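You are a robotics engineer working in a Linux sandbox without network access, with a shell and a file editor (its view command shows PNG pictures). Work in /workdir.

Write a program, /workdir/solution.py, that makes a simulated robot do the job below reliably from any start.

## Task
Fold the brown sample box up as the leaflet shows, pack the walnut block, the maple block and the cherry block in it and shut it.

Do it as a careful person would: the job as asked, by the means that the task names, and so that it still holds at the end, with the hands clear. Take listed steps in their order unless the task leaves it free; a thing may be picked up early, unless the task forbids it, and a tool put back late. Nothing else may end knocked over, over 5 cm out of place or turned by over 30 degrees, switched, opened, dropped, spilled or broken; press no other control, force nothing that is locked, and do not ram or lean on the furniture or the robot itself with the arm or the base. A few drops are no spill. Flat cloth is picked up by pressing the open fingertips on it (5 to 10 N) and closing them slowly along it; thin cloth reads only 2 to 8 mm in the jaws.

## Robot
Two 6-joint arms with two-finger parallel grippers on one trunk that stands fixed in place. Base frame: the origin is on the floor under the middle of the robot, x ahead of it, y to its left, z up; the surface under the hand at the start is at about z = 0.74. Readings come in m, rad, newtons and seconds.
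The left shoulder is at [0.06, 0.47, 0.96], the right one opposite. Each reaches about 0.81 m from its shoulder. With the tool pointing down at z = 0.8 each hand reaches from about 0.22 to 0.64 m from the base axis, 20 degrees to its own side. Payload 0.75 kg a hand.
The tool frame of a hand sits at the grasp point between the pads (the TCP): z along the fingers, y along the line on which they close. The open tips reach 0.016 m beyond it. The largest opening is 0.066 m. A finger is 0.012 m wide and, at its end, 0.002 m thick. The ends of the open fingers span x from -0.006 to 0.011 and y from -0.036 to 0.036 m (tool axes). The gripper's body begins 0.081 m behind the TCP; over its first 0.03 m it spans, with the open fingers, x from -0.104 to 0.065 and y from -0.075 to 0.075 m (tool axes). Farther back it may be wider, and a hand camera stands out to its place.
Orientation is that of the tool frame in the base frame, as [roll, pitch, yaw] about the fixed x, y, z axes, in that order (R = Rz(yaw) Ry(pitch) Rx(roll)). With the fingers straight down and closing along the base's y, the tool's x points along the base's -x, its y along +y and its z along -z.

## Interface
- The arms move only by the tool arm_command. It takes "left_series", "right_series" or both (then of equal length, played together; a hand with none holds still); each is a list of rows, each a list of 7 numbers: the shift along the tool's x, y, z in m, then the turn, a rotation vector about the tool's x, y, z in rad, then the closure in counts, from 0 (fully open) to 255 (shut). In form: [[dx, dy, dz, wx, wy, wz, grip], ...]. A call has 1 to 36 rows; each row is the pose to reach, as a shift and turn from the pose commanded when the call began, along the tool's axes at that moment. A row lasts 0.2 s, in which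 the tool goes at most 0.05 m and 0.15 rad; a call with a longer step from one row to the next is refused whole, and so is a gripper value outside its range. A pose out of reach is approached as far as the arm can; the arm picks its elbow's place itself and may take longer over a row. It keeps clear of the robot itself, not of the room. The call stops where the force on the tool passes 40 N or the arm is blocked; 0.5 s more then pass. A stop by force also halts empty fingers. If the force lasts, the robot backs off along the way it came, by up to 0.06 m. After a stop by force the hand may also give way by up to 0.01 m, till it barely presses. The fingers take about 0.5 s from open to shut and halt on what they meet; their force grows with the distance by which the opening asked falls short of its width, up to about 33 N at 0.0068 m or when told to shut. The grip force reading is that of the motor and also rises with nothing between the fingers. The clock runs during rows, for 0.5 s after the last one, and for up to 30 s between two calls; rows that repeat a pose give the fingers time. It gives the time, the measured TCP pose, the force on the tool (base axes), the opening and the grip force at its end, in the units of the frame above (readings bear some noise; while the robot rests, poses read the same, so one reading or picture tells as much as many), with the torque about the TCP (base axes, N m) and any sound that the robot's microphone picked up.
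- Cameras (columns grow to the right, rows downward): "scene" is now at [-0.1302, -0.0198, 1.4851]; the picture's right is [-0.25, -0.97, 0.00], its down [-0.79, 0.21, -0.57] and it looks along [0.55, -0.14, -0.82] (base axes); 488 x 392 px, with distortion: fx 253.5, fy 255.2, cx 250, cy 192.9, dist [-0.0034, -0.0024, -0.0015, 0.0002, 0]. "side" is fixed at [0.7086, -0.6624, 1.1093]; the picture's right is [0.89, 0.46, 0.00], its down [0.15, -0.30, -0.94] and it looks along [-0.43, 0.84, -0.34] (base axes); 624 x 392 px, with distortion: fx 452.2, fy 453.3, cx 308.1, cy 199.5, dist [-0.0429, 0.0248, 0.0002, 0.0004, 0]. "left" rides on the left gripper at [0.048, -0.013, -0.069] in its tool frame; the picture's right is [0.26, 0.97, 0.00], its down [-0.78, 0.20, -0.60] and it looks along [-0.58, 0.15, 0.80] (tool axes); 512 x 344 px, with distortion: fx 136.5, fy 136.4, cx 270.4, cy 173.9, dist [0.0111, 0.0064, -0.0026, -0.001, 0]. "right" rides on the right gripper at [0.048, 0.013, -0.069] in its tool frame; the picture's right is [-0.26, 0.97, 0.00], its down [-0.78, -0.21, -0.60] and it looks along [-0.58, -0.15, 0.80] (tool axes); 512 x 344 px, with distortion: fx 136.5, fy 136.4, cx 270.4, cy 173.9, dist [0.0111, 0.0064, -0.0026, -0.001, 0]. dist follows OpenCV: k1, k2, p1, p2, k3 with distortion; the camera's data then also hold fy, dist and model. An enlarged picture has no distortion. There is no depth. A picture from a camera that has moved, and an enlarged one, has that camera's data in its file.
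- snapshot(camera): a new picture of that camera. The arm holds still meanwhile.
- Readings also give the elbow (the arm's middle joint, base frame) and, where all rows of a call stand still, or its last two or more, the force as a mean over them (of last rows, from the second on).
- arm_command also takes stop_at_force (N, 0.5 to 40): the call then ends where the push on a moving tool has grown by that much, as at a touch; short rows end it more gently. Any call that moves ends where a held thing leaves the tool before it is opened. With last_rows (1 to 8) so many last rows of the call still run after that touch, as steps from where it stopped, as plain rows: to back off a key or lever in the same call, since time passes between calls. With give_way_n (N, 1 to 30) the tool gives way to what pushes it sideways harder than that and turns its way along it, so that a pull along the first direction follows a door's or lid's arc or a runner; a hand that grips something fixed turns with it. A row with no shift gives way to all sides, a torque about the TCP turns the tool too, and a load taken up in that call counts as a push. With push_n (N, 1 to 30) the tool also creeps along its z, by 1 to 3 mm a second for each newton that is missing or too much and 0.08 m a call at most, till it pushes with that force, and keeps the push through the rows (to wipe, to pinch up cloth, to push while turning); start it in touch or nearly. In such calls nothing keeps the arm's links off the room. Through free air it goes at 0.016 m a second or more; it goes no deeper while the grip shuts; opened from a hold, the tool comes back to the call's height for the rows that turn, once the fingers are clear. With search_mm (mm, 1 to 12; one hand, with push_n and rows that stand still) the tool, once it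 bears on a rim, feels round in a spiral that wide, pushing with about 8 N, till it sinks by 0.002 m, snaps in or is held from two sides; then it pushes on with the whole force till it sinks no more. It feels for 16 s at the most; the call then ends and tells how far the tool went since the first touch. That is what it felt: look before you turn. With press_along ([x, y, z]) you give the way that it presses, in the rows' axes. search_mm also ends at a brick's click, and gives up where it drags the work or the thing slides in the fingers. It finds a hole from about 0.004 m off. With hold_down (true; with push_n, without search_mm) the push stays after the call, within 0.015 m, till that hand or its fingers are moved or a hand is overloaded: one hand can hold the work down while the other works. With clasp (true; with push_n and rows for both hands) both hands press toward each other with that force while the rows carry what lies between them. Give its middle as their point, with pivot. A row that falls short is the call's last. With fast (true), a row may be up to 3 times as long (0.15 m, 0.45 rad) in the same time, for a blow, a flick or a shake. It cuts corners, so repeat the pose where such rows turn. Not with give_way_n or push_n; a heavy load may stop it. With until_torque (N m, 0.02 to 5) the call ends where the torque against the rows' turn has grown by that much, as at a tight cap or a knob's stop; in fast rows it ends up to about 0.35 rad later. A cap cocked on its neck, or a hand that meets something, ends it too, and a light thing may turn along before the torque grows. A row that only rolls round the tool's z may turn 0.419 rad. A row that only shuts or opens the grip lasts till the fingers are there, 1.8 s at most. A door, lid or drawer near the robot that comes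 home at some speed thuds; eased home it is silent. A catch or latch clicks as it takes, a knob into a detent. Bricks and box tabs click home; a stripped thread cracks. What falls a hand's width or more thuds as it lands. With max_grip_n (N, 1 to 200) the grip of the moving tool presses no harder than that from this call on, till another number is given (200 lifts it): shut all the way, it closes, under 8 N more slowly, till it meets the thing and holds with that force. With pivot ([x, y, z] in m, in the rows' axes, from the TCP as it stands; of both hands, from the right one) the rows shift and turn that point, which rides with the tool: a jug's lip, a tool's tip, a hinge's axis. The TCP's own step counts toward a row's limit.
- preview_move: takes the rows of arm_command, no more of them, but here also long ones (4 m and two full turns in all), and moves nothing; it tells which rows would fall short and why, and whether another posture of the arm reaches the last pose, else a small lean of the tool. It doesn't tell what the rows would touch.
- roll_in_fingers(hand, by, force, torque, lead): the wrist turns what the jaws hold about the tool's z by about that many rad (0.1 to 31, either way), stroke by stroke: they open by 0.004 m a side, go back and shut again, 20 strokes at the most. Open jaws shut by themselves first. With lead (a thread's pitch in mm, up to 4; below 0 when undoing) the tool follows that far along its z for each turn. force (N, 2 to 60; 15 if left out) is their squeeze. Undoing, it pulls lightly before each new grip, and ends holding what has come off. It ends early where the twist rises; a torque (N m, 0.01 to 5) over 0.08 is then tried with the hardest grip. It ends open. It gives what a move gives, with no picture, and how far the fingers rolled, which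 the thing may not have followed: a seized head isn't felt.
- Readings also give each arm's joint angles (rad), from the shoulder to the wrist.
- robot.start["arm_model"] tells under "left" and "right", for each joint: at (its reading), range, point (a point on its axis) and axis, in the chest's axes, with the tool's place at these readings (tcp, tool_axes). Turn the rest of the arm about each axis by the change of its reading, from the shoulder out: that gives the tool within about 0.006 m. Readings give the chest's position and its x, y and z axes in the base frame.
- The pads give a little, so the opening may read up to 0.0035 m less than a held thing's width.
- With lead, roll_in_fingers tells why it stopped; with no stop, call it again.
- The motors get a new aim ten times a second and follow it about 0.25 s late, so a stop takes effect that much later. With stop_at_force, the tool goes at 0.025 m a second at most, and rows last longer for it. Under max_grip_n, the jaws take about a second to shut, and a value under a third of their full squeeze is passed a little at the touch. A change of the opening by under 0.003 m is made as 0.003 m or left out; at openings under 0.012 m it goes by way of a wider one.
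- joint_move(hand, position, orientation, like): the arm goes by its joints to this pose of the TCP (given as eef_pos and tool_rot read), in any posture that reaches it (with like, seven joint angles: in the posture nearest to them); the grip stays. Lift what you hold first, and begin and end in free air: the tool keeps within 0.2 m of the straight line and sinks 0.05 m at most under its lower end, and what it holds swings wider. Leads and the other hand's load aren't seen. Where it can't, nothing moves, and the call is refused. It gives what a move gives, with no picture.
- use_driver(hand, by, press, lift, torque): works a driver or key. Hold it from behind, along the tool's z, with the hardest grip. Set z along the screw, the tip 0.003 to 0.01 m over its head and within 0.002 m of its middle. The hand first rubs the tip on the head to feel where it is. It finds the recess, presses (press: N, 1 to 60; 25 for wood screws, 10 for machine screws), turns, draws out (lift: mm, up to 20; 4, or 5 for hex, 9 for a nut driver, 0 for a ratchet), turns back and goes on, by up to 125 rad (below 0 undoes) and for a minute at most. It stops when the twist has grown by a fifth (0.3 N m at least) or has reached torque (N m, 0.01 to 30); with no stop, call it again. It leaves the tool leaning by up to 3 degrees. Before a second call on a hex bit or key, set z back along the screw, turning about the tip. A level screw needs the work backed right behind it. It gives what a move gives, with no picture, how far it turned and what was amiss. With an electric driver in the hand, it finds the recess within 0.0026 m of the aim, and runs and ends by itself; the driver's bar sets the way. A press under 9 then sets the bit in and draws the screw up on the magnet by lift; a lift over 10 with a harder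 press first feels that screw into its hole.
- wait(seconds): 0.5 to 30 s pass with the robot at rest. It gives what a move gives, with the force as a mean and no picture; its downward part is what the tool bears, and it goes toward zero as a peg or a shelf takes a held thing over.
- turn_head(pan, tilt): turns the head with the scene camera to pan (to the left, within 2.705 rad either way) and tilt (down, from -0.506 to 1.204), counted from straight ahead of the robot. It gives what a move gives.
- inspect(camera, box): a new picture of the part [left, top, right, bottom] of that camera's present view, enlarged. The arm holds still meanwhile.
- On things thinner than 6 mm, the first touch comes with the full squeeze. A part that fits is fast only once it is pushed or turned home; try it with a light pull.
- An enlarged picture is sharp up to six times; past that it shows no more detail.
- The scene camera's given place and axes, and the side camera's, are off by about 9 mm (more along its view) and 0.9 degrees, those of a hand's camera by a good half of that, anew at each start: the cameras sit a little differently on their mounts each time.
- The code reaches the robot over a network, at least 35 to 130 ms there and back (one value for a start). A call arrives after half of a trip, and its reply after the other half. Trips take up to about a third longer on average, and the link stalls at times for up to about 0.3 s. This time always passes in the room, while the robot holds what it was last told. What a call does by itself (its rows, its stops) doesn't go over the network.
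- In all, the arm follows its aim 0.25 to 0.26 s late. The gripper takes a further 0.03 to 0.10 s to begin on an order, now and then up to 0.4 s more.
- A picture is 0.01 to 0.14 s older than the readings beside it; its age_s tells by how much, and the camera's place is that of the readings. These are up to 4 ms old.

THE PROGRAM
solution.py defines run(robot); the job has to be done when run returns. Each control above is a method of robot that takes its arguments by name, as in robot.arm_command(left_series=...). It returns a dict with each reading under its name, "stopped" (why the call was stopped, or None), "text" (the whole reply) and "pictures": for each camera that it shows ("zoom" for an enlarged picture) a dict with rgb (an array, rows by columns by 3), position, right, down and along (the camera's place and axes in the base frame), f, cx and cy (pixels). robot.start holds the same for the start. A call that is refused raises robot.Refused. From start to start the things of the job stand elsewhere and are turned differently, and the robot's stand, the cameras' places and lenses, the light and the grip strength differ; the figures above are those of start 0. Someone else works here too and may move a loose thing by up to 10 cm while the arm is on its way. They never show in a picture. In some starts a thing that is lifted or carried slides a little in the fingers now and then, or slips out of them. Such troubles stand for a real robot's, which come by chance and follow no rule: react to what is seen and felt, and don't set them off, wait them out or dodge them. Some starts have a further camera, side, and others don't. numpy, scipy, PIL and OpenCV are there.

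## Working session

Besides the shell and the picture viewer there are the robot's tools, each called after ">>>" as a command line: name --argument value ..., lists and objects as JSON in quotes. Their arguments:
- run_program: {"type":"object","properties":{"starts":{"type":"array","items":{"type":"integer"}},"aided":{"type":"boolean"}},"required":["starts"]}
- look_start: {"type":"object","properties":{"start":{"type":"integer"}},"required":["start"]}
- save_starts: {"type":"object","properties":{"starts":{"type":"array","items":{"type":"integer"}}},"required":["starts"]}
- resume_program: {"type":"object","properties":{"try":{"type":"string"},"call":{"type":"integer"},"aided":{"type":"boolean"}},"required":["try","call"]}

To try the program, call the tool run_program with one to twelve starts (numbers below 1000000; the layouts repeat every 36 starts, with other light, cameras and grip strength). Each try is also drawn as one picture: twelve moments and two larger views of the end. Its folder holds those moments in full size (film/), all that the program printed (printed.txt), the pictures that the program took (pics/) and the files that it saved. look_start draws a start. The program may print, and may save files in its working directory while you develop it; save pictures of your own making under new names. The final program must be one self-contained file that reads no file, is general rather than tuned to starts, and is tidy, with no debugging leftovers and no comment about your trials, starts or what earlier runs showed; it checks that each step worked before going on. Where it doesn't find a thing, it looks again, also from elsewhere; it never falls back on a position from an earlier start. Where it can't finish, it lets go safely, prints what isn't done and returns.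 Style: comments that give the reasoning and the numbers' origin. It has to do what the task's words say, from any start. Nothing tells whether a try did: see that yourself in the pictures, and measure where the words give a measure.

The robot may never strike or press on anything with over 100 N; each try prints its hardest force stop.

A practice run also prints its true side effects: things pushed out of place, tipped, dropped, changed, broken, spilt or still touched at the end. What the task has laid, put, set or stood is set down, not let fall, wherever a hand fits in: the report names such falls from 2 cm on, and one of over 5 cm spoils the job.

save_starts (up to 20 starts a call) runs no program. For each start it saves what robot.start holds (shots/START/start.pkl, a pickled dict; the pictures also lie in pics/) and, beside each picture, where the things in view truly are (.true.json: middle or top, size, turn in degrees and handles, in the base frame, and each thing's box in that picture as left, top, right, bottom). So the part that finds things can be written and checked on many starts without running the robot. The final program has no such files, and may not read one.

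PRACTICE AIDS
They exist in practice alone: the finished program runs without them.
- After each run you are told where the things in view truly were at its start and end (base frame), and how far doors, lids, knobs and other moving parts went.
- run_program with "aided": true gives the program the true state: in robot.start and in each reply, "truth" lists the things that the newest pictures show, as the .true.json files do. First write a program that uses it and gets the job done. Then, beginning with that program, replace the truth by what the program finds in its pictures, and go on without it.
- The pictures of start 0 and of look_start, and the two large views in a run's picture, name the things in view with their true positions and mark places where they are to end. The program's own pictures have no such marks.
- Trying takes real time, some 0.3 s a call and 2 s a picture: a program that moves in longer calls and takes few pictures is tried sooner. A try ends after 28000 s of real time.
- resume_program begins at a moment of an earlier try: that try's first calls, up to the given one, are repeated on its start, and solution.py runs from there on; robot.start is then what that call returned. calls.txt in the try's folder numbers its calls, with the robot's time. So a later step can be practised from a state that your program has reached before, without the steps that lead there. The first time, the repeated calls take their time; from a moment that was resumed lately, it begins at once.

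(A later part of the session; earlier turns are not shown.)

```bash
cd /workdir && sed -n 1,400p src/d_job.py
```

```text
# ---------------------------------------------------------------- the job

# Here both arms reach all creases, and a hand at the near ones clears the robot's deck. The first y
# puts the whole blank midway between the arms, the second serves the work on the box's tray.
WORK_X, BLANK_Y, TRAY_Y = 0.39, -0.108, -0.04
# With a straighter elbow than this (rad), the joints' friction reads as 30 N and sets off force stops.
BENT = 0.73
# N m that a crease 150 mm long takes while it gives way.
CREASE_TORQUE = 0.24
# mm from the front crease to the inner wall's edge, and m that the jaws read on the finished front wall at most.
FRONT, DOUBLE_WALL = DEPTH["front wall"] + DEPTH["wall top"] + DEPTH["inner wall"], 0.0105
# The jaws' opening on the way down to a block: 10 mm to spare on each side.
GRIP = 0.056
# The blocks lie across the box, from the back to the front. Each is lowered at the first y (mm), a finger's room from
# the one before, and slid to the second. All of it has to lie behind the third, clear of the next block or the flap.
SLOTS = [(44, 44, 16), (-4, 9, -17), (-37, -34, -62)]
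# Panels that may change their angles while the first one is worked on.
LOOSE = {"far side": ("far side", "far front ear", "far back ear"),
         "near side": ("near side", "near front ear", "near back ear"),
         "back wall": ("back wall", "lid")}


class Hands:
    """What the two hands do, whatever they work on."""

    def __init__(self, robot):
        self.robot, self.body = robot, Body(robot)
        self.left, self.right = self.arms = self.body.arms
        self.box = None

    def other(self, arm):
        return self.right if arm is self.left else self.left

    def move(self, paths, **options):
        self.body.move(paths, **options)

    def safe_height(self, arm):
        """Over this height a hand clears the box; the right one never has to pass over the open lid."""
        if not self.box:
            return 0.9
        skip = LID if arm is self.right and 10 < self.box.angles["back wall"] and self.box.angles["lid"] < 30 else ()
        return max(self.box.corners(name)[:, 2].max() for name in PANELS if name not in skip) + 0.045

    def rise(self, *arms):
        """Take the hands straight up till they are over everything, or as far as they reach."""
        paths = {}
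        for arm in arms:
            tip = arm.tip(arm.planned)
            way = max(self.safe_height(arm) - tip[2, 3], 0.006)
            while way > 0.006 and arm.joints_for(moved(tip, way * UP)) is None:
                way -= 0.005
            # The push is let off first, or the rising fingers would drag the box along.
            paths[arm] = [Point(moved(tip, 0.002 * UP), step=0.0011), Point(moved(tip, way * UP), step=0.015)]
        self.move(paths, max_grip_n=200)

    def travel(self, goals, opening=None):
        """Bring hands that are in free air over their goals."""
        for arm in goals:
            if arm.unsure:
                self.body.fix_aim(arm, moved(arm.tip(), 0.02 * UP))
        self.move({arm: [Point(moved(tip, UP * max(self.safe_height(arm) - tip[2, 3], 0)), opening,
                               step=0.04, by_joints=True)]
                   for arm, tip in goals.items()}, learn=True)

    def retire(self, *arms):
        """Put hands aside, where they hide nothing from the head's camera."""
        self.travel({arm: rest(arm) for arm in arms})

    def back_off(self):
        """Let go and draw both hands out along their fingers, whatever they were at."""
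        for arm in self.arms:
            tip = arm.tip()
            if tip[2, 3] < self.safe_height(arm) + 0.03:
                with contextlib.suppress(Setback):
                    self.move({arm: [Point(tip, min(arm.width + 0.012, OPEN), dwell=3)]}, max_grip_n=200)
                    # A panel may be wedged between the fingers, so they go on opening as they draw out.
                    self.move({arm: [Point(tip @ pose([0, 0, -0.012]), OPEN, step=0.003),
                                     Point(tip @ pose([0, 0, -0.035]), step=0.008)]})
                with contextlib.suppress(Setback):
                    self.rise(arm)

    def attempt(self, action):
        """Run an action and end with the hands aside; False if it met a setback."""
        try:
            action()
            self.retire(*self.arms)
            return True
        except Setback as setback:
            print("setback:", setback)
            self.back_off()
            self.retire(*self.arms)
            return False

    @staticmethod
    def in_reach(arm, options):
        """Those paths (lists of tip poses) that the arm follows with ease, the one that rolls the wrist least first."""
        rated = []
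        for tips in options:
            postures = [arm.joints_for(moved(tip, height * UP)) for tip in tips for height in (0, 0.07)]
            if all(q is not None and q[2] > BENT and q[4] > 0.3
                   and np.minimum(q - JOINT_LOW, JOINT_HIGH - q).min() > 0.06 for q in postures):
                rated.append((np.abs(np.array(postures)[:, 5]).max(), len(rated), tips))
        return [tips for *_, tips in sorted(rated)]

    def set_down(self, goals, force):
        """Set shut fingertips down at their goals and leave them pressing."""
        self.move({arm: [Point(moved(tip, 0.006 * UP), step=0.015), Point(tip, push=-force * UP, step=0.003)]
                   for arm, tip in goals.items()})


class Watcher(Hands):
    """Keeps track of the box and the blocks, mainly with the head's camera."""

    def __init__(self, robot):
        super().__init__(robot)
        self.blocks, self.carried, self.leaflet, self.table_edge = {}, None, None, None
        self.head, self.head_error, self.card = None, np.eye(4), {}

    def zoom(self, point, half):
        """An enlarged picture from the head that spans `half` to either side of a point."""
        size = np.array([self.head.width, self.head.height]) - 1
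        share = np.clip(2 * half * self.head.f[0] / np.linalg.norm(point - self.head.pose[:3, 3]) / size[0], 1 / 6, 1)
        corner = np.clip(self.head.pixels(np.array(point)) - share * size / 2, 0, (1 - share) * size)
        part = np.r_[corner, corner + share * size].round().astype(int)
        reply = self.robot.inspect(camera="scene", box=part.tolist())
        view = View(reply["pictures"]["zoom"], self.card.get("scene"))
        view.pose = self.head_error @ view.told
        for hull in [DECK, self.leaflet] + self.left.hulls() + self.right.hulls():
            view.hide(hull, 4)
        return view

    def hand_view(self, arm):
        view = View(self.robot.snapshot(camera=arm.name)["pictures"][arm.name], self.card.get(arm.name))
        view.in_hand = inverse(arm.chain(arm.q)[0] @ TIP) @ view.told
        view.pose = arm.tip() @ view.in_hand @ arm.mount
        for hull in [DECK, self.leaflet] + arm.hulls()[:2]:
            view.hide(hull, 6)
        return view

    def surveys(self):
        """Views of the whole table: from the head, and then from each hand for what is hidden from there."""
        yield self.zoom([0.46, 0, TABLE], 0.6)
        for arm in self.arms:
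            self.travel({arm: pose([0.38, -0.17 * arm.sign, 1.0], lean(180, 15, 0))}, OPEN)
            view = self.hand_view(arm)
            self.retire(arm)
            yield view

    def glance(self, *loose):
        """Update the box from a close picture; False if it is not within 12 cm of where it was."""
        for _ in range(3):
            before = self.box
            view = self.zoom(before.at(0, 65), 0.29)
            for block in self.blocks.values():
                view.hide(block.corners(), 4)
            # Once the lid is bent over, its print would pass for cut edges.
            edges = "lid" not in loose and before.angles["lid"] < 30
            top = overhead(view, before.at(40, 65), (0.22, 0.28), 0.0015)
            found = fit_box(match_box(top, before, edges), before, loose)
            if not found:
                return False
            self.box = found
            if found.away_from(before) < 0.03:
                break
        return True

    def look(self, *loose):
        """Find the box, wherever it is, while the hands are free. The loose panels may stand at any angle."""
        if self.box:
            self.box.base = "floor"
            if self.glance(*loose):
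                return
        guess = Box(on_table(WORK_X, 0, 0), self.box.angles if self.box else ())
        for view in self.surveys():
            match = match_box(overhead(view, (0.42, 0.07), (0.27, 0.48), 0.002), guess, False)
            found = fit_box(match, guess, loose, np.arange(-180, 180, 5), 0.3)
            if found:
                self.box = found
                self.glance(*loose)
                return
        raise Trouble("the box cannot be found")

    def look_down(self, name):
        """To the head, a far panel has the same outline at two angles that lie equally far from facing it.
        A hand's view from straight above tells which of them it is."""
        arm, crease = self.left if name in LID else self.right, self.box.crease(name)
        eye = apply(inverse(crease), self.head.pose[:3, 3])
        twin = 2 * np.degrees(np.arctan2(DEPTH[name] * MM - eye[0], eye[2])) - self.box.angles[name]
        self.travel({arm: pose([WORK_X + 0.1, -0.12 * arm.sign, 0.86], lean(-90 * arm.sign, 15, -90 * arm.sign))}, OPEN)
        match = match_box(overhead(self.hand_view(arm), crease[:2, 3], (0.07, 0.09), 0.0015), self.box, False)
        self.box = self.box.of(match.scan(self.box.numbers(), 3 + CREASES.index(name), [max(twin, 0)]))
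        self.retire(arm)

    def check_box(self):
        """The pictures place the box to 3 mm and the fingers have 10 mm to spare, so 8 mm count as a move."""
        before = self.box
        if not self.glance() or self.box.away_from(before) > 0.008:
            raise Setback("the box is no longer where it was")

    def approach(self, goals, opening):
        """Travel to the box. Unless a hand holds it, someone may have moved it meanwhile."""
        self.travel(goals, opening)
        if all(arm in goals or arm.tip()[2, 3] > TABLE + 0.07 for arm in self.arms):
            self.check_box()

    def press(self, goals, force):
        self.approach(goals, 0.0)
        self.set_down(goals, force)

    def find_blocks(self):
        """Find the blocks that show; one may be missing for lying under another."""
        card, blocks = self.box.surface(), {}
        for count, view in enumerate(self.surveys()):
            table = overhead(view, (0.47, (self.table_edge + 0.55) / 2), (0.27, (0.55 - self.table_edge) / 2), 0.002)
            for name in [name for name in BLOCKS if name not in blocks]:
                spot = spot_block(table, name)
                on_card = gap(card[card[:, 2] < TABLE + 2 * CARD, :2], [spot]) < 0.008
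                guess = Block(on_table(*spot, 0, LYING[2] / 2 + CARD * on_card))
                close = view if count else self.zoom(guess.place[:3, 3], 0.16)
                if self.box.angles["near side"] > 30:
                    close.hide(self.box.corners("near side"), 2)
                found = fit_block(close, name, [guess])
                if found:
                    blocks[name] = found
            if len(blocks) == len(BLOCKS):
                break
        # A block that slipped over another lies flat on it or leans on it; a grip 14 mm higher suits both.
        top = blocks.get(self.carried)
        if top and any(name not in blocks or name != self.carried and top.covers(blocks[name]) for name in BLOCKS):
            blocks[self.carried] = Block(moved(top.place, 0.014 * UP))
        self.blocks = blocks

    def block_shift(self, name, arm):
        """How a block's place differs from what was thought, as the hand over it sees it."""
        block = self.blocks[name]
        seen = fit_block(self.hand_view(arm), name, [block, block.on_edge()])
        if seen:
            by = wrap(yaw_of(seen.place) - yaw_of(block.place), np.pi)
            if np.linalg.norm((seen.place - block.place)[:2, 3]) < 0.02 and abs(by) < 0.25:
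                numbers = np.r_[seen.place[:2, 3], yaw_of(block.place) + by]
                self.blocks[name] = seen.at(numbers)
                return block.at(numbers).place @ inverse(block.place)
        raise Setback(f"the {name} block is no longer where it was")

    def shoot_blank(self):
        """Calibrate the arms on pictures of the blank; returns its place, or None if the pictures do not agree."""
        shots, blank, card = [], self.box.place, {arm: [] for arm in self.arms}
        for arm in self.arms:
            for x, y, z, toward, by, jaws in CALIBRATION:
                tip = pose([x, -arm.sign * y, z], lean(-arm.sign * toward, by, -arm.sign * jaws))
                self.move({arm: [Point(tip, step=0.035, by_joints=True)]}, learn=True)
                view = self.hand_view(arm)
                X, information, count, share = search_blank(view, inverse(view.pose) @ blank)
                if count > 40 and share > 0.7:
                    shots.append((arm, arm.q.copy(), view.in_hand, X, information))
                    card[arm].append(card_tone(view, view.pose @ X))
                    blank, misses = calibrate(self.arms, shots, self.box.numbers()[:3])
            self.retire(arm)
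        if min(map(len, card.values())) < 4 or misses.max() > 3:
            return None
        self.card.update({arm.name: np.median(tone, 0) for arm, tone in card.items()})
        return blank

    def begin(self):
        """Hands and cameras are some degrees off their readings; the blank, whose shape is known, calibrates them."""
        self.robot.turn_head(pan=0.0, tilt=1.0)
        for arm in self.arms:
            self.body.fix_aim(arm, rest(arm))
        self.head = View(self.robot.snapshot(camera="scene")["pictures"]["scene"])
        self.leaflet = find_leaflet(self.head)
        for _ in range(3):
            self.look()
            before, blank = self.box, self.shoot_blank()
            self.look()
            if blank is None or self.box.away_from(before) > 0.003:
                continue
            view = self.zoom(self.box.at(0, 65), 0.3)
            error = head_error(view, blank)
            if error is not None:
                view.pose, self.head.pose = error @ view.told, error @ self.head.told
                self.box, self.head_error, self.card["scene"] = Box(blank), error, card_tone(view, blank)
                self.leaflet, self.table_edge = find_leaflet(self.head), find_table_edge(self.head)
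                return
        raise Trouble("the arms could not be calibrated")


class Carrier(Watcher):
    """Handling of the blocks."""

    def other_blocks(self, name, over=TABLE):
        """Points that cover the other blocks whose middles lie over this height."""
        return np.vstack([np.empty((0, 2))] + [block.footprint() for other, block in self.blocks.items()
                                               if other != name and block.place[2, 3] > over])

    def arc(self, arm, start, end, load):
        """Tip poses along the joints' own way between two poses, or none if that is out of reach. The load, given by
        its corners in the tip frame, passes 12 mm over blocks and walls, but no higher, in case it slips."""
        ends = [arm.joints_for(tip) for tip in (start, end)]
        if any(q is None for q in ends):
            return []
        tips = [arm.tip(q) for q in np.linspace(*ends, int(apart(start, end)[0] / 0.025) + 5)]
        card = self.box.surface()
        tree, arc = cKDTree(card[:, :2]), []
        for tip in tips:
            corners = apply(tip, load)
            below = card[sum(tree.query_ball_point(corners[:, :2], 0.06), []), 2]
            arc.append(moved(tip, UP * (below.max(initial=TABLE + CARD + LYING[2]) + 0.012 - corners[:, 2].min())))
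        return arc if all(arm.joints_for(tip) is not None for tip in arc) else []

    def clear_way(self, arm, start, end, block):
        """Whether hand and block stay off the deck, the leaflet and the box on the way between two poses."""
        hand, load = np.vstack(hand_hulls(OPEN)), apply(inverse(start), block.corners())
        arc = self.arc(arm, start, end, load)
        corners = np.vstack([apply(start, hand)] + [apply(tip, np.vstack([hand, load])) for tip in arc + [end]])
        (foot, low, _), high = self.leaflet.min(0), self.leaflet[:, 1].max()
        beside = (corners[:, 1] < low - 0.04) | (corners[:, 1] > high + 0.04)
        before = corners[:, 0] < foot - 0.015 + 0.4 * (corners[:, 2] - TABLE)
        on_deck = (corners[:, ::2] < DECK.max(0)[::2] + 0.02).all(1)
        card = np.vstack([apply(inverse(tip), self.box.surface()) for tip in (start, end)])
        on_box = [((card > part.min(0) - 0.008) & (card < part.max(0) + 0.008)).all(1).any()
                  for part in hand_hulls(OPEN)[2:]]
        return bool(arc) and (beside | before).all() and not on_deck.any() and not any(on_box)

    def grips(self, arm, block, goal):
        """Tip poses for holding a block across its width where it lies and at a goal, or None."""
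        for by in range(0, 31, 5):
            # The lower corner of the fingertips stays 7 mm over the block's underside.
            height = 0.007 + 0.006 * np.sin(np.radians(by)) - block.size[2] / 2
            holds = [pose([0, 0, height], lean(0, way * by, jaws)) for way in (1, -1) for jaws in (0, 180)]
            options = [[block.place @ hold, goal @ pose(R=rot_z(end)) @ hold] for hold in holds for end in (0, np.pi)]
            for tips in self.in_reach(arm, options):
                if self.clear_way(arm, *tips, block):
                    return tips
        return None

    def hemmed_in(self, name):
        """Whether another block or a wall leaves no room for an open finger beside this one."""
        place, card = self.blocks[name].place, self.box.surface()
        others = np.vstack([self.other_blocks(name, place[2, 3] - 0.01), card[card[:, 2] > TABLE + 0.01, :2]])
        return gap(others, outline(place, (0.01, GRIP / 2))) < 0.009

    def work_area(self):
        """Points that cover all places where the box will lie."""
        return np.vstack([footprint(blend(self.box.place, on_table(WORK_X, BLANK_Y, 0), s))
                          for s in (0, 0.33, 0.67, 1)])

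    def parking(self, name):
        """Free spots right of the work area. From there the blocks get into the box without passing over its lid."""
        area, others, spots = self.work_area(), self.other_blocks(name), []
        for x in (0.40, 0.53, 0.66, 0.27, 0.57):
            for y in np.arange(-0.3, max(self.table_edge + 0.04, -0.435), -0.01):
                spot = Block(on_table(x, y, 0, LYING[2] / 2))
                ground = np.vstack([spot.footprint(), outline(spot.place, (0.02, 0.032))])
                if gap(area, spot.footprint()) > 0.036 and gap(others, ground) > 0.024:
                    spots.append(spot.place)
                    break
        return spots

    def relay(self, name):
        """Free spots in the middle, where the right hand can take over from the left; those on the bare table first."""
        card, others, parking = footprint(self.box.place), self.other_blocks(name), self.parking(name)
        bare, covered = [], []
        for x, y, yaw in itertools.product(np.arange(0.38, 0.53, 0.02), (0, -0.03, 0.03, -0.06), (0, np.pi / 2)):
            spot = Block(on_table(x, y, yaw, LYING[2] / 2))
            area = spot.footprint()
            if gap(others, area) > 0.035 and area[:, 0].max() < self.leaflet[:, 0].min() - 0.03:
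                if gap(card, area) > 0.012:
                    bare.append(spot.place)
                else:
                    covered.append(moved(spot.place, CARD * UP))
        return (spot for spot in bare + covered if any(self.grips(self.right, Block(spot), end) for end in parking))

    def slide_block(self, arm, start, end):
        """Slide a block under the fingertips, whose rubber grips it better than the surface under it does."""
        # Wood slides on card and table with a friction of about 0.4.
        self.set_down({arm: start}, 8)
        self.move({arm: [Point(end, push=-8 * UP + 3 * unit((end - start)[:3, 3]), step=0.005)]})
        self.rise(arm)

    def pull(self, name):
        """Draw a block that cannot be gripped toward the nearer arm and into the open, with a fingertip on its top."""
        block, card = self.blocks[name], self.box.surface()
        arm = min(self.arms, key=lambda a: np.linalg.norm(a.shoulder - block.place[:3, 3]))
        toward = np.degrees(np.arctan2(*(arm.shoulder - block.place[:3, 3])[1::-1]))
        others = np.vstack([card[:, :2], self.other_blocks(name)])
        ways = [0.05 * heading(toward + turn) for turn in (0, -25, 25, -50, 50, -90, 90)]
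        way = max(ways, key=lambda w: min(gap(others, block.footprint() + w[:2]), 0.02))
        # A finger near the leading edge would tip the block up, so it bears behind the middle.
        top = block.place[:3, 3] + UP * (block.size[2] / 2 + 0.002) - 0.36 * block.size[1] * unit(way)
        for by in range(20, 56, 5):
            for tips in self.in_reach(arm, [[pose(p, lean(toward, by, toward + 180)) for p in (top, top + way)]]):
                self.travel({arm: tips[0]}, 0.0)
                shift = self.block_shift(name, arm)
                return self.slide_block(arm, shift @ tips[0], shift @ tips[1])
        raise Trouble(f"the {name} block is out of reach")

    def check_grip(self, name, arm):
        """The pads give, so the jaws read about 1 mm less than the block's width."""
```

```bash
cd /workdir && sed -n 400,760p src/d_job.py
```

```text
        """The pads give, so the jaws read about 1 mm less than the block's width."""
        if abs(arm.width + 0.001 - self.blocks[name].size[1]) > 0.005:
            raise Setback(f"the {name} block is not in the fingers")

    def in_fingers(self, name, arm, planned):
        """A held block's corners in the tip frame, and how far it is off its planned pose along its length."""
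        self.check_grip(name, arm)
        block = Block(arm.tip() @ planned, self.blocks[name].size)
        seen = fit_held(self.hand_view(arm), name, block) or block
        distance, angle = apart(seen.place, block.place)
        if distance > 0.025 or angle > 0.26:
            raise Setback(f"the {name} block sits askew in the fingers")
        return apply(inverse(arm.tip()), seen.corners()), (inverse(block.place) @ seen.place)[0, 3]

    def swing(self, arm, arc):
        if not arc:
            raise Setback("the block cannot be carried to its place")
        self.move({arm: [Point(arc[0], step=0.012)] + [Point(tip, step=0.03, by_joints=True) for tip in arc[1:]]})

    def put(self, name, arm, tip, slide=0):
        """Set a block down, after sliding it just over the surface."""
        self.check_grip(name, arm)
        self.move({arm: [Point(moved(tip, 0.006 * UP), step=0.012), Point(moved(tip, 0.002 * UP + slide), step=0.003),
                         Point(moved(tip, -0.001 * UP + slide), step=0.003, dwell=1)]})
        self.move({arm: [Point(arm.tip(arm.planned), self.blocks[name].size[1] + 0.005, dwell=2)]})
        self.rise(arm)

    def carry(self, name, arm, start, end, slide=0):
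        """Move a block between two tip poses; after a setback it is put back where it was."""
        self.travel({arm: moved(start, 0.07 * UP)}, GRIP)
        start = self.block_shift(name, arm) @ start
        planned, load = inverse(start) @ self.blocks[name].place, apply(inverse(start), self.blocks[name].corners())
        self.move({arm: [Point(moved(start, 0.02 * UP), step=0.015), Point(start, step=0.006)]})
        self.move({arm: [Point(start, 0.0, dwell=4)]}, max_grip_n=25)
        self.carried = name
        try:
            # The grip is looked at once more before the block is raised over a wall.
            for last_leg in (False, True):
                load, off = self.in_fingers(name, arm, planned)
                goal = moved(end, -off * (end @ planned)[:3, 0])
                arc = self.arc(arm, arm.tip(arm.planned), goal, load)
                low = list(itertools.takewhile(lambda tip: tip[2, 3] < arc[0][2, 3] + 0.02, arc))
                self.swing(arm, arc if last_leg else low)
            if self.in_box(end):
                self.check_box()
            self.put(name, arm, goal, slide)
        except Setback:
            with contextlib.suppress(Setback):
                self.check_grip(name, arm)
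                if np.linalg.norm((arm.tip() - start)[:2, 3]) > 0.01:
                    self.swing(arm, self.arc(arm, arm.tip(arm.planned), start, load))
                self.put(name, arm, start)
            raise
        self.blocks[name], self.carried = Block(end @ planned, self.blocks[name].size), None

    def clear_block(self, todo):
        """One move toward clearing the work area: the right hand parks, the left one relays, or a block is drawn in."""
        free = [name for name in todo if not self.hemmed_in(name)]
        for arm, spots in ((self.right, self.parking), (self.left, self.relay)):
            for name in sorted(free, key=lambda n: np.linalg.norm(self.blocks[n].place[:3, 3] - arm.shoulder)):
                for spot in spots(name):
                    tips = self.grips(arm, self.blocks[name], spot)
                    if tips:
                        return self.carry(name, arm, *tips)
        self.pull(min(todo, key=lambda name: self.blocks[name].place[0, 3]))

    def clear_table(self):
        """The blank has to be pulled out to where the blocks lie, so they are put aside first."""
        for _ in range(20):
            self.look()
            self.find_blocks()
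            area = self.work_area()
            todo = [name for name, block in self.blocks.items()
                    if block.place[1, 3] > -0.27 or gap(area, block.footprint()) < 0.02]
            if not todo:
                return self.need_all_blocks()
            self.attempt(lambda: self.clear_block(todo))
        raise Trouble("the blocks could not be put aside")

    def need_all_blocks(self):
        for name in BLOCKS:
            if name not in self.blocks:
                raise Trouble(f"the {name} block cannot be found")

    def in_box(self, place):
        return self.box.angles["front wall"] > 60 and np.abs((inverse(self.box.place) @ place)[:2, 3]).max() < 0.08

    def slot(self, y):
        return self.box.place @ pose([0, y * MM, (CARD + LYING[2]) / 2])

    def straighten(self, name, y):
        """Slide a block that lies in the box to this y; two fingertips on its top also turn it."""
        place, slot = self.blocks[name].place, self.slot(y)
        start = pose(place[:3, 3], rot_z(wrap(yaw_of(place), np.pi)))
        holds = [pose([0, 0, LYING[2] / 2 + 0.003], lean(-90, by, jaws)) for by in (10, 20) for jaws in (90, -90)]
        for hold in holds:
            for tips in self.in_reach(self.right, [[start @ hold, slot @ hold]]):
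                self.approach({self.right: tips[0]}, 0.05)
                return self.slide_block(self.right, *tips)
        raise Trouble(f"the {name} block is out of reach")

    def pack_block(self, name, lower, y):
        tips = not self.hemmed_in(name) and self.grips(self.right, self.blocks[name], self.slot(lower))
        if not tips:
            return self.pull(name)
        self.carry(name, self.right, *tips, (self.slot(y) - self.slot(lower))[:3, 3])

    def packing_move(self):
        """The next move toward having all blocks in the box and out of the way of wings and flap, or None."""
        corners = {name: apply(inverse(self.box.place), block.corners()) / MM
                   for name, block in self.blocks.items() if self.in_box(block.place)}
        for name, (_, y, _) in zip(sorted(corners, key=lambda name: -corners[name][:, 1].mean()), SLOTS):
            # The wings lean in to 67 mm from the middle.
            if np.abs(corners[name][:, 0]).max() > 64 or corners[name][:, 1].min() < SLOTS[len(corners) - 1][2]:
                return functools.partial(self.straighten, name, y)
        for name in BLOCKS:
            if name in self.blocks and name not in corners:
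                return functools.partial(self.pack_block, name, *SLOTS[len(corners)][:2])
        return None


class Folder(Carrier):
    """Ways to move the box and to bend its creases."""

    def hold(self, arm, panel, x, y, most=30):
        """Pin a panel to the table. The hand leans out of the other's way, with its big camera behind it."""
        for by in range(most, -1, -5):
            tip = pose(self.box.at(x, y, 5), self.box.place[:3, :3] @ lean(-90 * arm.sign, by, -90 * arm.sign))
            q = arm.joints_for(tip)
            if q is not None and q[4] > 0.5:
                # A millimetre's error in height makes 3 N, so the hand lands softly and then goes by its reading:
                # 20 N hold a crease 13 mm away, and 6 N are the joints' friction.
                self.press({arm: tip}, 12)
                self.move({arm: [Point(tip, push=-(12 + 26 - arm.force[2]) * UP, dwell=1)]})
                self.box.base = panel
                return self.check_box()
        raise Trouble(f"the box is out of the {arm.name} hand's reach")

    def poke(self, arm, points):
        """Poses of a shut hand at these points, leaning to its own side as little as reach allows."""
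        for by in range(15, 46, 5):
            for tips in self.in_reach(arm, [[pose(p, lean(-90 * arm.sign, by, 90 * arm.sign)) for p in points]]):
                return tips
        return None

    def slide(self, there):
        """Slide the flat blank under two fingertips; each takes the first of its spots in reach."""
        paths = {}
        for arm, rows in ((self.left, (220, 180)), (self.right, (-50, -10))):
            for spot in itertools.product((0, 30, 60, 100), rows):
                ends = [box.at(*spot, 5) for box in (self.box, there)]
                if arm not in paths and ends[0][0] > 0.26 and self.poke(arm, ends):
                    paths[arm] = self.poke(arm, ends)
        if len(paths) < 2:
            raise Trouble("the blank is out of reach")
        self.press({arm: tips[0] for arm, tips in paths.items()}, 10)
        ways = {arm: tips[1][:3, 3] - tips[0][:3, 3] for arm, tips in paths.items()}
        longest = max(np.linalg.norm(way) for way in ways.values())
        # Card slides on the table with a friction of 0.4.
        self.move({arm: [Point(blend(*paths[arm], s), push=-10 * UP + 4 * unit(ways[arm]), step=1)
                         for s in np.linspace(0, 1, int(longest / 0.006) + 3)] for arm in paths})
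        self.box = Box(there.place, self.box.angles)
        self.rise(*self.arms)

    def drag(self, there, wall):
        """Slide the box by a standing wall."""
        arm = self.right if self.box.place[1, 3] + there.place[1, 3] < 0 else self.left
        motion = there.place @ inverse(self.box.place)
        self.pinch(arm, wall, 0, [lambda tip: motion @ tip])
        self.box = Box(there.place, self.box.angles)
        self.let_go(arm)
        self.rise(arm)

    def settle(self, y, within):
        """Bring the box to lie square, with its floor's middle at this y."""
        there = Box(on_table(WORK_X, y, 0))
        walls = [wall for wall in ("near side", "far side") if self.box.angles[wall] > 60]
        for _ in range(5):
            if self.box.away_from(there) < within:
                return
            self.attempt(lambda: self.drag(there, walls[0]) if walls else self.slide(there))
            self.look()
        raise Trouble("the box could not be brought to the work place")

    def until(self, name, angle, action, y=BLANK_Y, within=0.012, first=None):
        """Repeat an action, with the box at y, till the panel is seen to stay at this angle or over.
        A flat panel gives a finger no hold; `first` bends it a little, and again if the action leaves it lying."""
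        lying = 2
        for _ in range(7):
            if self.box.angles[name] >= angle:
                return
            self.settle(y, within)
            step = first if first and self.box.angles[name] < lying else action
            self.attempt(step)
            self.look(*LOOSE.get(name, [name]))
            if name in ("far side", "far wing"):
                self.look_down(name)
            lying = 2 if step is first else 15
        if self.box.angles[name] < angle:
            raise Trouble(f"the {name} does not stay folded")

    def plan(self, arm, path, least=0):
        """`path(aside)` for the least lean toward the shoulder at which the arm is not stretched out."""
        for stretch in (BENT, 0.5):
            for aside in range(least, 36, 5):
                points = path(aside)
                tips = [point.tip for point in points] + [moved(points[k].tip, 0.06 * UP) for k in (0, -1)]
                postures = [arm.joints_for(tip) for tip in tips]
                if all(q is not None and q[2] > stretch and q[4] > 0.25 for q in postures):
                    return points
        raise Trouble(f"the box is out of the {arm.name} hand's reach")

    def stance(self, arm, name, along, back=0, face=1):
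        """The frame at a spot on a crease (or `back` mm behind it), and a function that places the hand in it."""
        crease = self.box.crease(name)
        lengthwise = int(abs(crease[0, 0]) > 0.7)
        crease = crease @ pose([-back * MM, along * MM * np.sign(crease[lengthwise, 1]), 0])
        toward = np.sign((arm.shoulder - crease[:3, 3]) @ crease[:3, 1])
        # The hand's small camera faces the other hand or, with the jaws along the box, the robot.
        facing = np.array([0, face * arm.sign, 0]) if lengthwise else np.array([-1, 0, 0])
        flip = np.sign(across(crease, 0, 0, 0)[:3, 0] @ facing)
        return crease, lambda u, z, width, tilt, aside: across(crease, u, z, width, tilt, aside * toward, flip)

    def push_over(self, arm, name, along, depth, start, peak, stay=0, back=0, grip=7):
        """Take a panel from `start` to `peak` degrees with the outer finger, and let it spring back.
        No finger gets under a low edge, so the jaw presses on it and lifts it by friction till it is steep."""
        crease, hand = self.stance(arm, name, along, back)
        out, force, lever = crease[:3, 0], 1.6 * grip, depth - 14
        low = min(depth * cos_sin(start)[1], 14)

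        def point(angle, aside):
            c, s = cos_sin(angle)
            late = 1 if start > 35 else np.clip((angle - 45) / 25, 0, 1)
            under = low + (14 - low) * late
            u, z = (depth * c - 0.14 * under, depth * s - under) if angle < 82 else (lever * c, lever * s)
            bend = CREASE_TORQUE * min((angle - start) / 14, 1) / ((depth if angle < 82 else lever) * MM)
            push = late * bend * (c * UP - s * out) + (1 - late) * ((bend - force * s) / max(c, 0.3) * UP - force * out)
            return Point(hand(u + 1.5 * s, z - 1.5 * c, 56 - 12 * late, 8, aside), push=push, step=0.008)

        angles = np.linspace(start, peak, int(np.radians(peak - start) * depth / 5) + 2)
        first, *arc = self.plan(arm, lambda aside: [point(angle, aside) for angle in angles])
        beside = moved(first.tip, out * (0.006 if start > 35 else 0))
        touch = -4 * UP * (low < 14)
        self.travel({arm: beside}, OPEN)
        self.move({arm: [Point(moved(beside, 0.006 * UP), step=0.012), Point(beside, push=touch, step=0.003)]})
        self.move({arm: [Point(beside, 0.056, 0.3 * first.push + touch, dwell=1),
                         Point(first.tip, 0.044, first.push + touch, dwell=3)]}, max_grip_n=grip)
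        self.move({arm: arc})
        if stay:
            # A crease that is held bent for half a minute stays up to 12 degrees farther over.
            self.robot.wait(seconds=stay)
        self.move({arm: [Point(p.tip, step=0.01) for p, angle in zip(arc, angles[1:])
                         if angle > set_after(peak)][::-2]})
        self.move({arm: [Point(moved(arm.tip(arm.planned), 0.005 * out), OPEN, dwell=1)]}, max_grip_n=200)
        self.rise(arm)

    def sweep(self, name, arm, spot, along, peak, stay=0, depth=None):
        """Fold a panel that stands off the table, while the other hand pins its parent."""
        self.hold(self.other(arm), PANELS[name][0], *spot)
        self.push_over(arm, name, along, depth or DEPTH[name], max(self.box.angles[name], 6), peak, stay)
        self.rise(self.other(arm))

    def pinch(self, arm, wall, along, motions, least=0, face=-1, push=0):
        """Take a standing wall by its faces and move it as `motions` (functions of the hand's pose) say."""
        angle, reach = self.box.angles[wall], DEPTH[wall] - 22
        c, s = cos_sin(angle)
        hand = self.stance(arm, wall, along, face=face)[1]

        def path(aside):
            tip = hand(reach * c - 3.4 * (wall == "front wall"), reach * s - 2, 0, 90 - angle, aside)
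            return [Point(tip, step=0.012)] + [Point(motion(tip), push=-push * UP, step=0.012) for motion in motions]

        first, *rest_of_path = self.plan(arm, path, least)
        self.approach({arm: first.tip}, 0.034)
        self.move({arm: [first]})
        self.move({arm: [Point(first.tip, 0.0, dwell=4)]}, max_grip_n=25)
        if not EMPTY < arm.width < 0.012:
            raise Setback(f"the {wall} is not in the fingers")
        self.move({arm: rest_of_path})

    def let_go(self, arm):
        tip = arm.tip(arm.planned)
        self.move({arm: [Point(tip, dwell=1), Point(tip, 0.034, dwell=1),
                         Point(tip @ pose([0, 0, -0.035]), step=0.012)]}, max_grip_n=200)

    def tip_over(self, name, spot, arm, wall, along, by=42, follow=1.0):
        """First bend of a flat panel: one hand pins it, while the other raises the box by a wall."""
        self.hold(self.other(arm), name, *spot, 25)
        crease = self.box.crease(name)

        def tipped(angle, tip):
            return pose((turn(crease, -angle) @ tip)[:3, 3], (turn(crease, -follow * angle) @ tip)[:3, :3])

        angles = np.r_[np.linspace(0, by, 8)[1:], np.linspace(by, set_after(by), 5)[1:]]
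        self.pinch(arm, wall, along, [functools.partial(tipped, angle) for angle in angles])
        self.let_go(arm)
        self.rise(*self.arms)


class Job(Folder):
    """The leaflet's steps. Card springs back by nearly half, so each panel is bent well past its place."""

    def lever_up(self):
        """First bend of the far side: it is pinned, and the rest of the blank is raised by the opposite edge."""
        self.hold(self.right, "far side", 97, 30, 15)
        self.push_over(self.left, "near side", 30, 163 + DEPTH["near side"], 0, 45, back=163)
        self.rise(self.right)

    def far_side(self):
        """From 79 degrees on, a side is near enough to upright for the ears to draw it in the rest of the way."""
        self.until("far side", 79, lambda: self.sweep("far side", self.right, (-15, 35), -45, 166, 30),
                   first=self.lever_up)

    def near_side(self):
        self.until("near side", 79, lambda: self.sweep("near side", self.right, (22, 35), -45, 160, 30),
                   first=lambda: self.tip_over("near side", (-97, 55), self.right, "far side", -25))

    def swing_ear(self, name, arm, peak=163):
        """Push an ear round its upright crease with shut fingers that reach 15 mm under its top edge.
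        The other hand holds its side wall, which would else lean in and wedge the ear's foot on the card."""
        wall, holder = PANELS[name][0], self.other(arm)
        # Held at 86 degrees, the wall keeps the ear's end 4 mm higher than an upright one would.
        lean_out = turn(self.box.crease(wall), min(86 - self.box.angles[wall], 0))
        self.pinch(holder, wall, 38 * arm.sign, [lambda tip: lean_out @ tip], 30, 1, 8)
        self.box.angles[wall] = min(self.box.angles[wall], 86)
        self.check_box()
        crease = moved(self.box.crease(name), self.box.panel(wall)[:3, 0] * 0.02)
        start = self.box.angles[name]

        def point(angle, clear, aside):
            R = self.box.place[:3, :3] @ lean(-90 * arm.sign, aside, -90 * arm.sign)
            ear = crease @ pose(R=rot_y(-np.radians(angle)))
            # There the shut fingers are 22 mm wide and 15 mm thick.
            half = np.abs(ear[:3, 2] @ R[:, :2]) @ [11, 7.5] + 1.5
            tip = pose(apply(ear, np.array([33, 0, -half - clear]) * MM), R) @ pose([0, 0, 0.015])
            return Point(tip, push=2.5 * ear[:3, 2] * (clear == 0), step=0.008)

        there, back = np.linspace(start, peak, 17), np.linspace(peak, set_after(peak), 6)[1:]
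        path = self.plan(arm, lambda aside: [point(start, 10, aside)] + [point(a, 0, aside) for a in there]
                         + [point(a, 5, aside) for a in back], 25)
        self.travel({arm: path[0].tip}, 0.0)
        self.move({arm: path[:18]})
        self.robot.wait(seconds=3)
        self.move({arm: path[18:]})
        self.rise(arm)
        self.let_go(holder)
        self.rise(holder)

    def ears(self):
        """From 76 degrees on, an ear is far enough round for the rising end wall to push it square."""
        for end, arm in (("front", self.right), ("back", self.left)):
            for name in (f"near {end} ear", f"far {end} ear"):
                self.until(name, 76, lambda: self.swing_ear(name, arm), TRAY_Y, 0.02)

    def roll_over(self):
        """Push the inner wall over the ears with the inner finger, while the outer one backs the front wall."""
        arm = self.right
        self.hold(self.left, "floor", 0, 50)
        crease, hand = self.stance(arm, "front wall", 45)
        out = crease[:3, 0]
```

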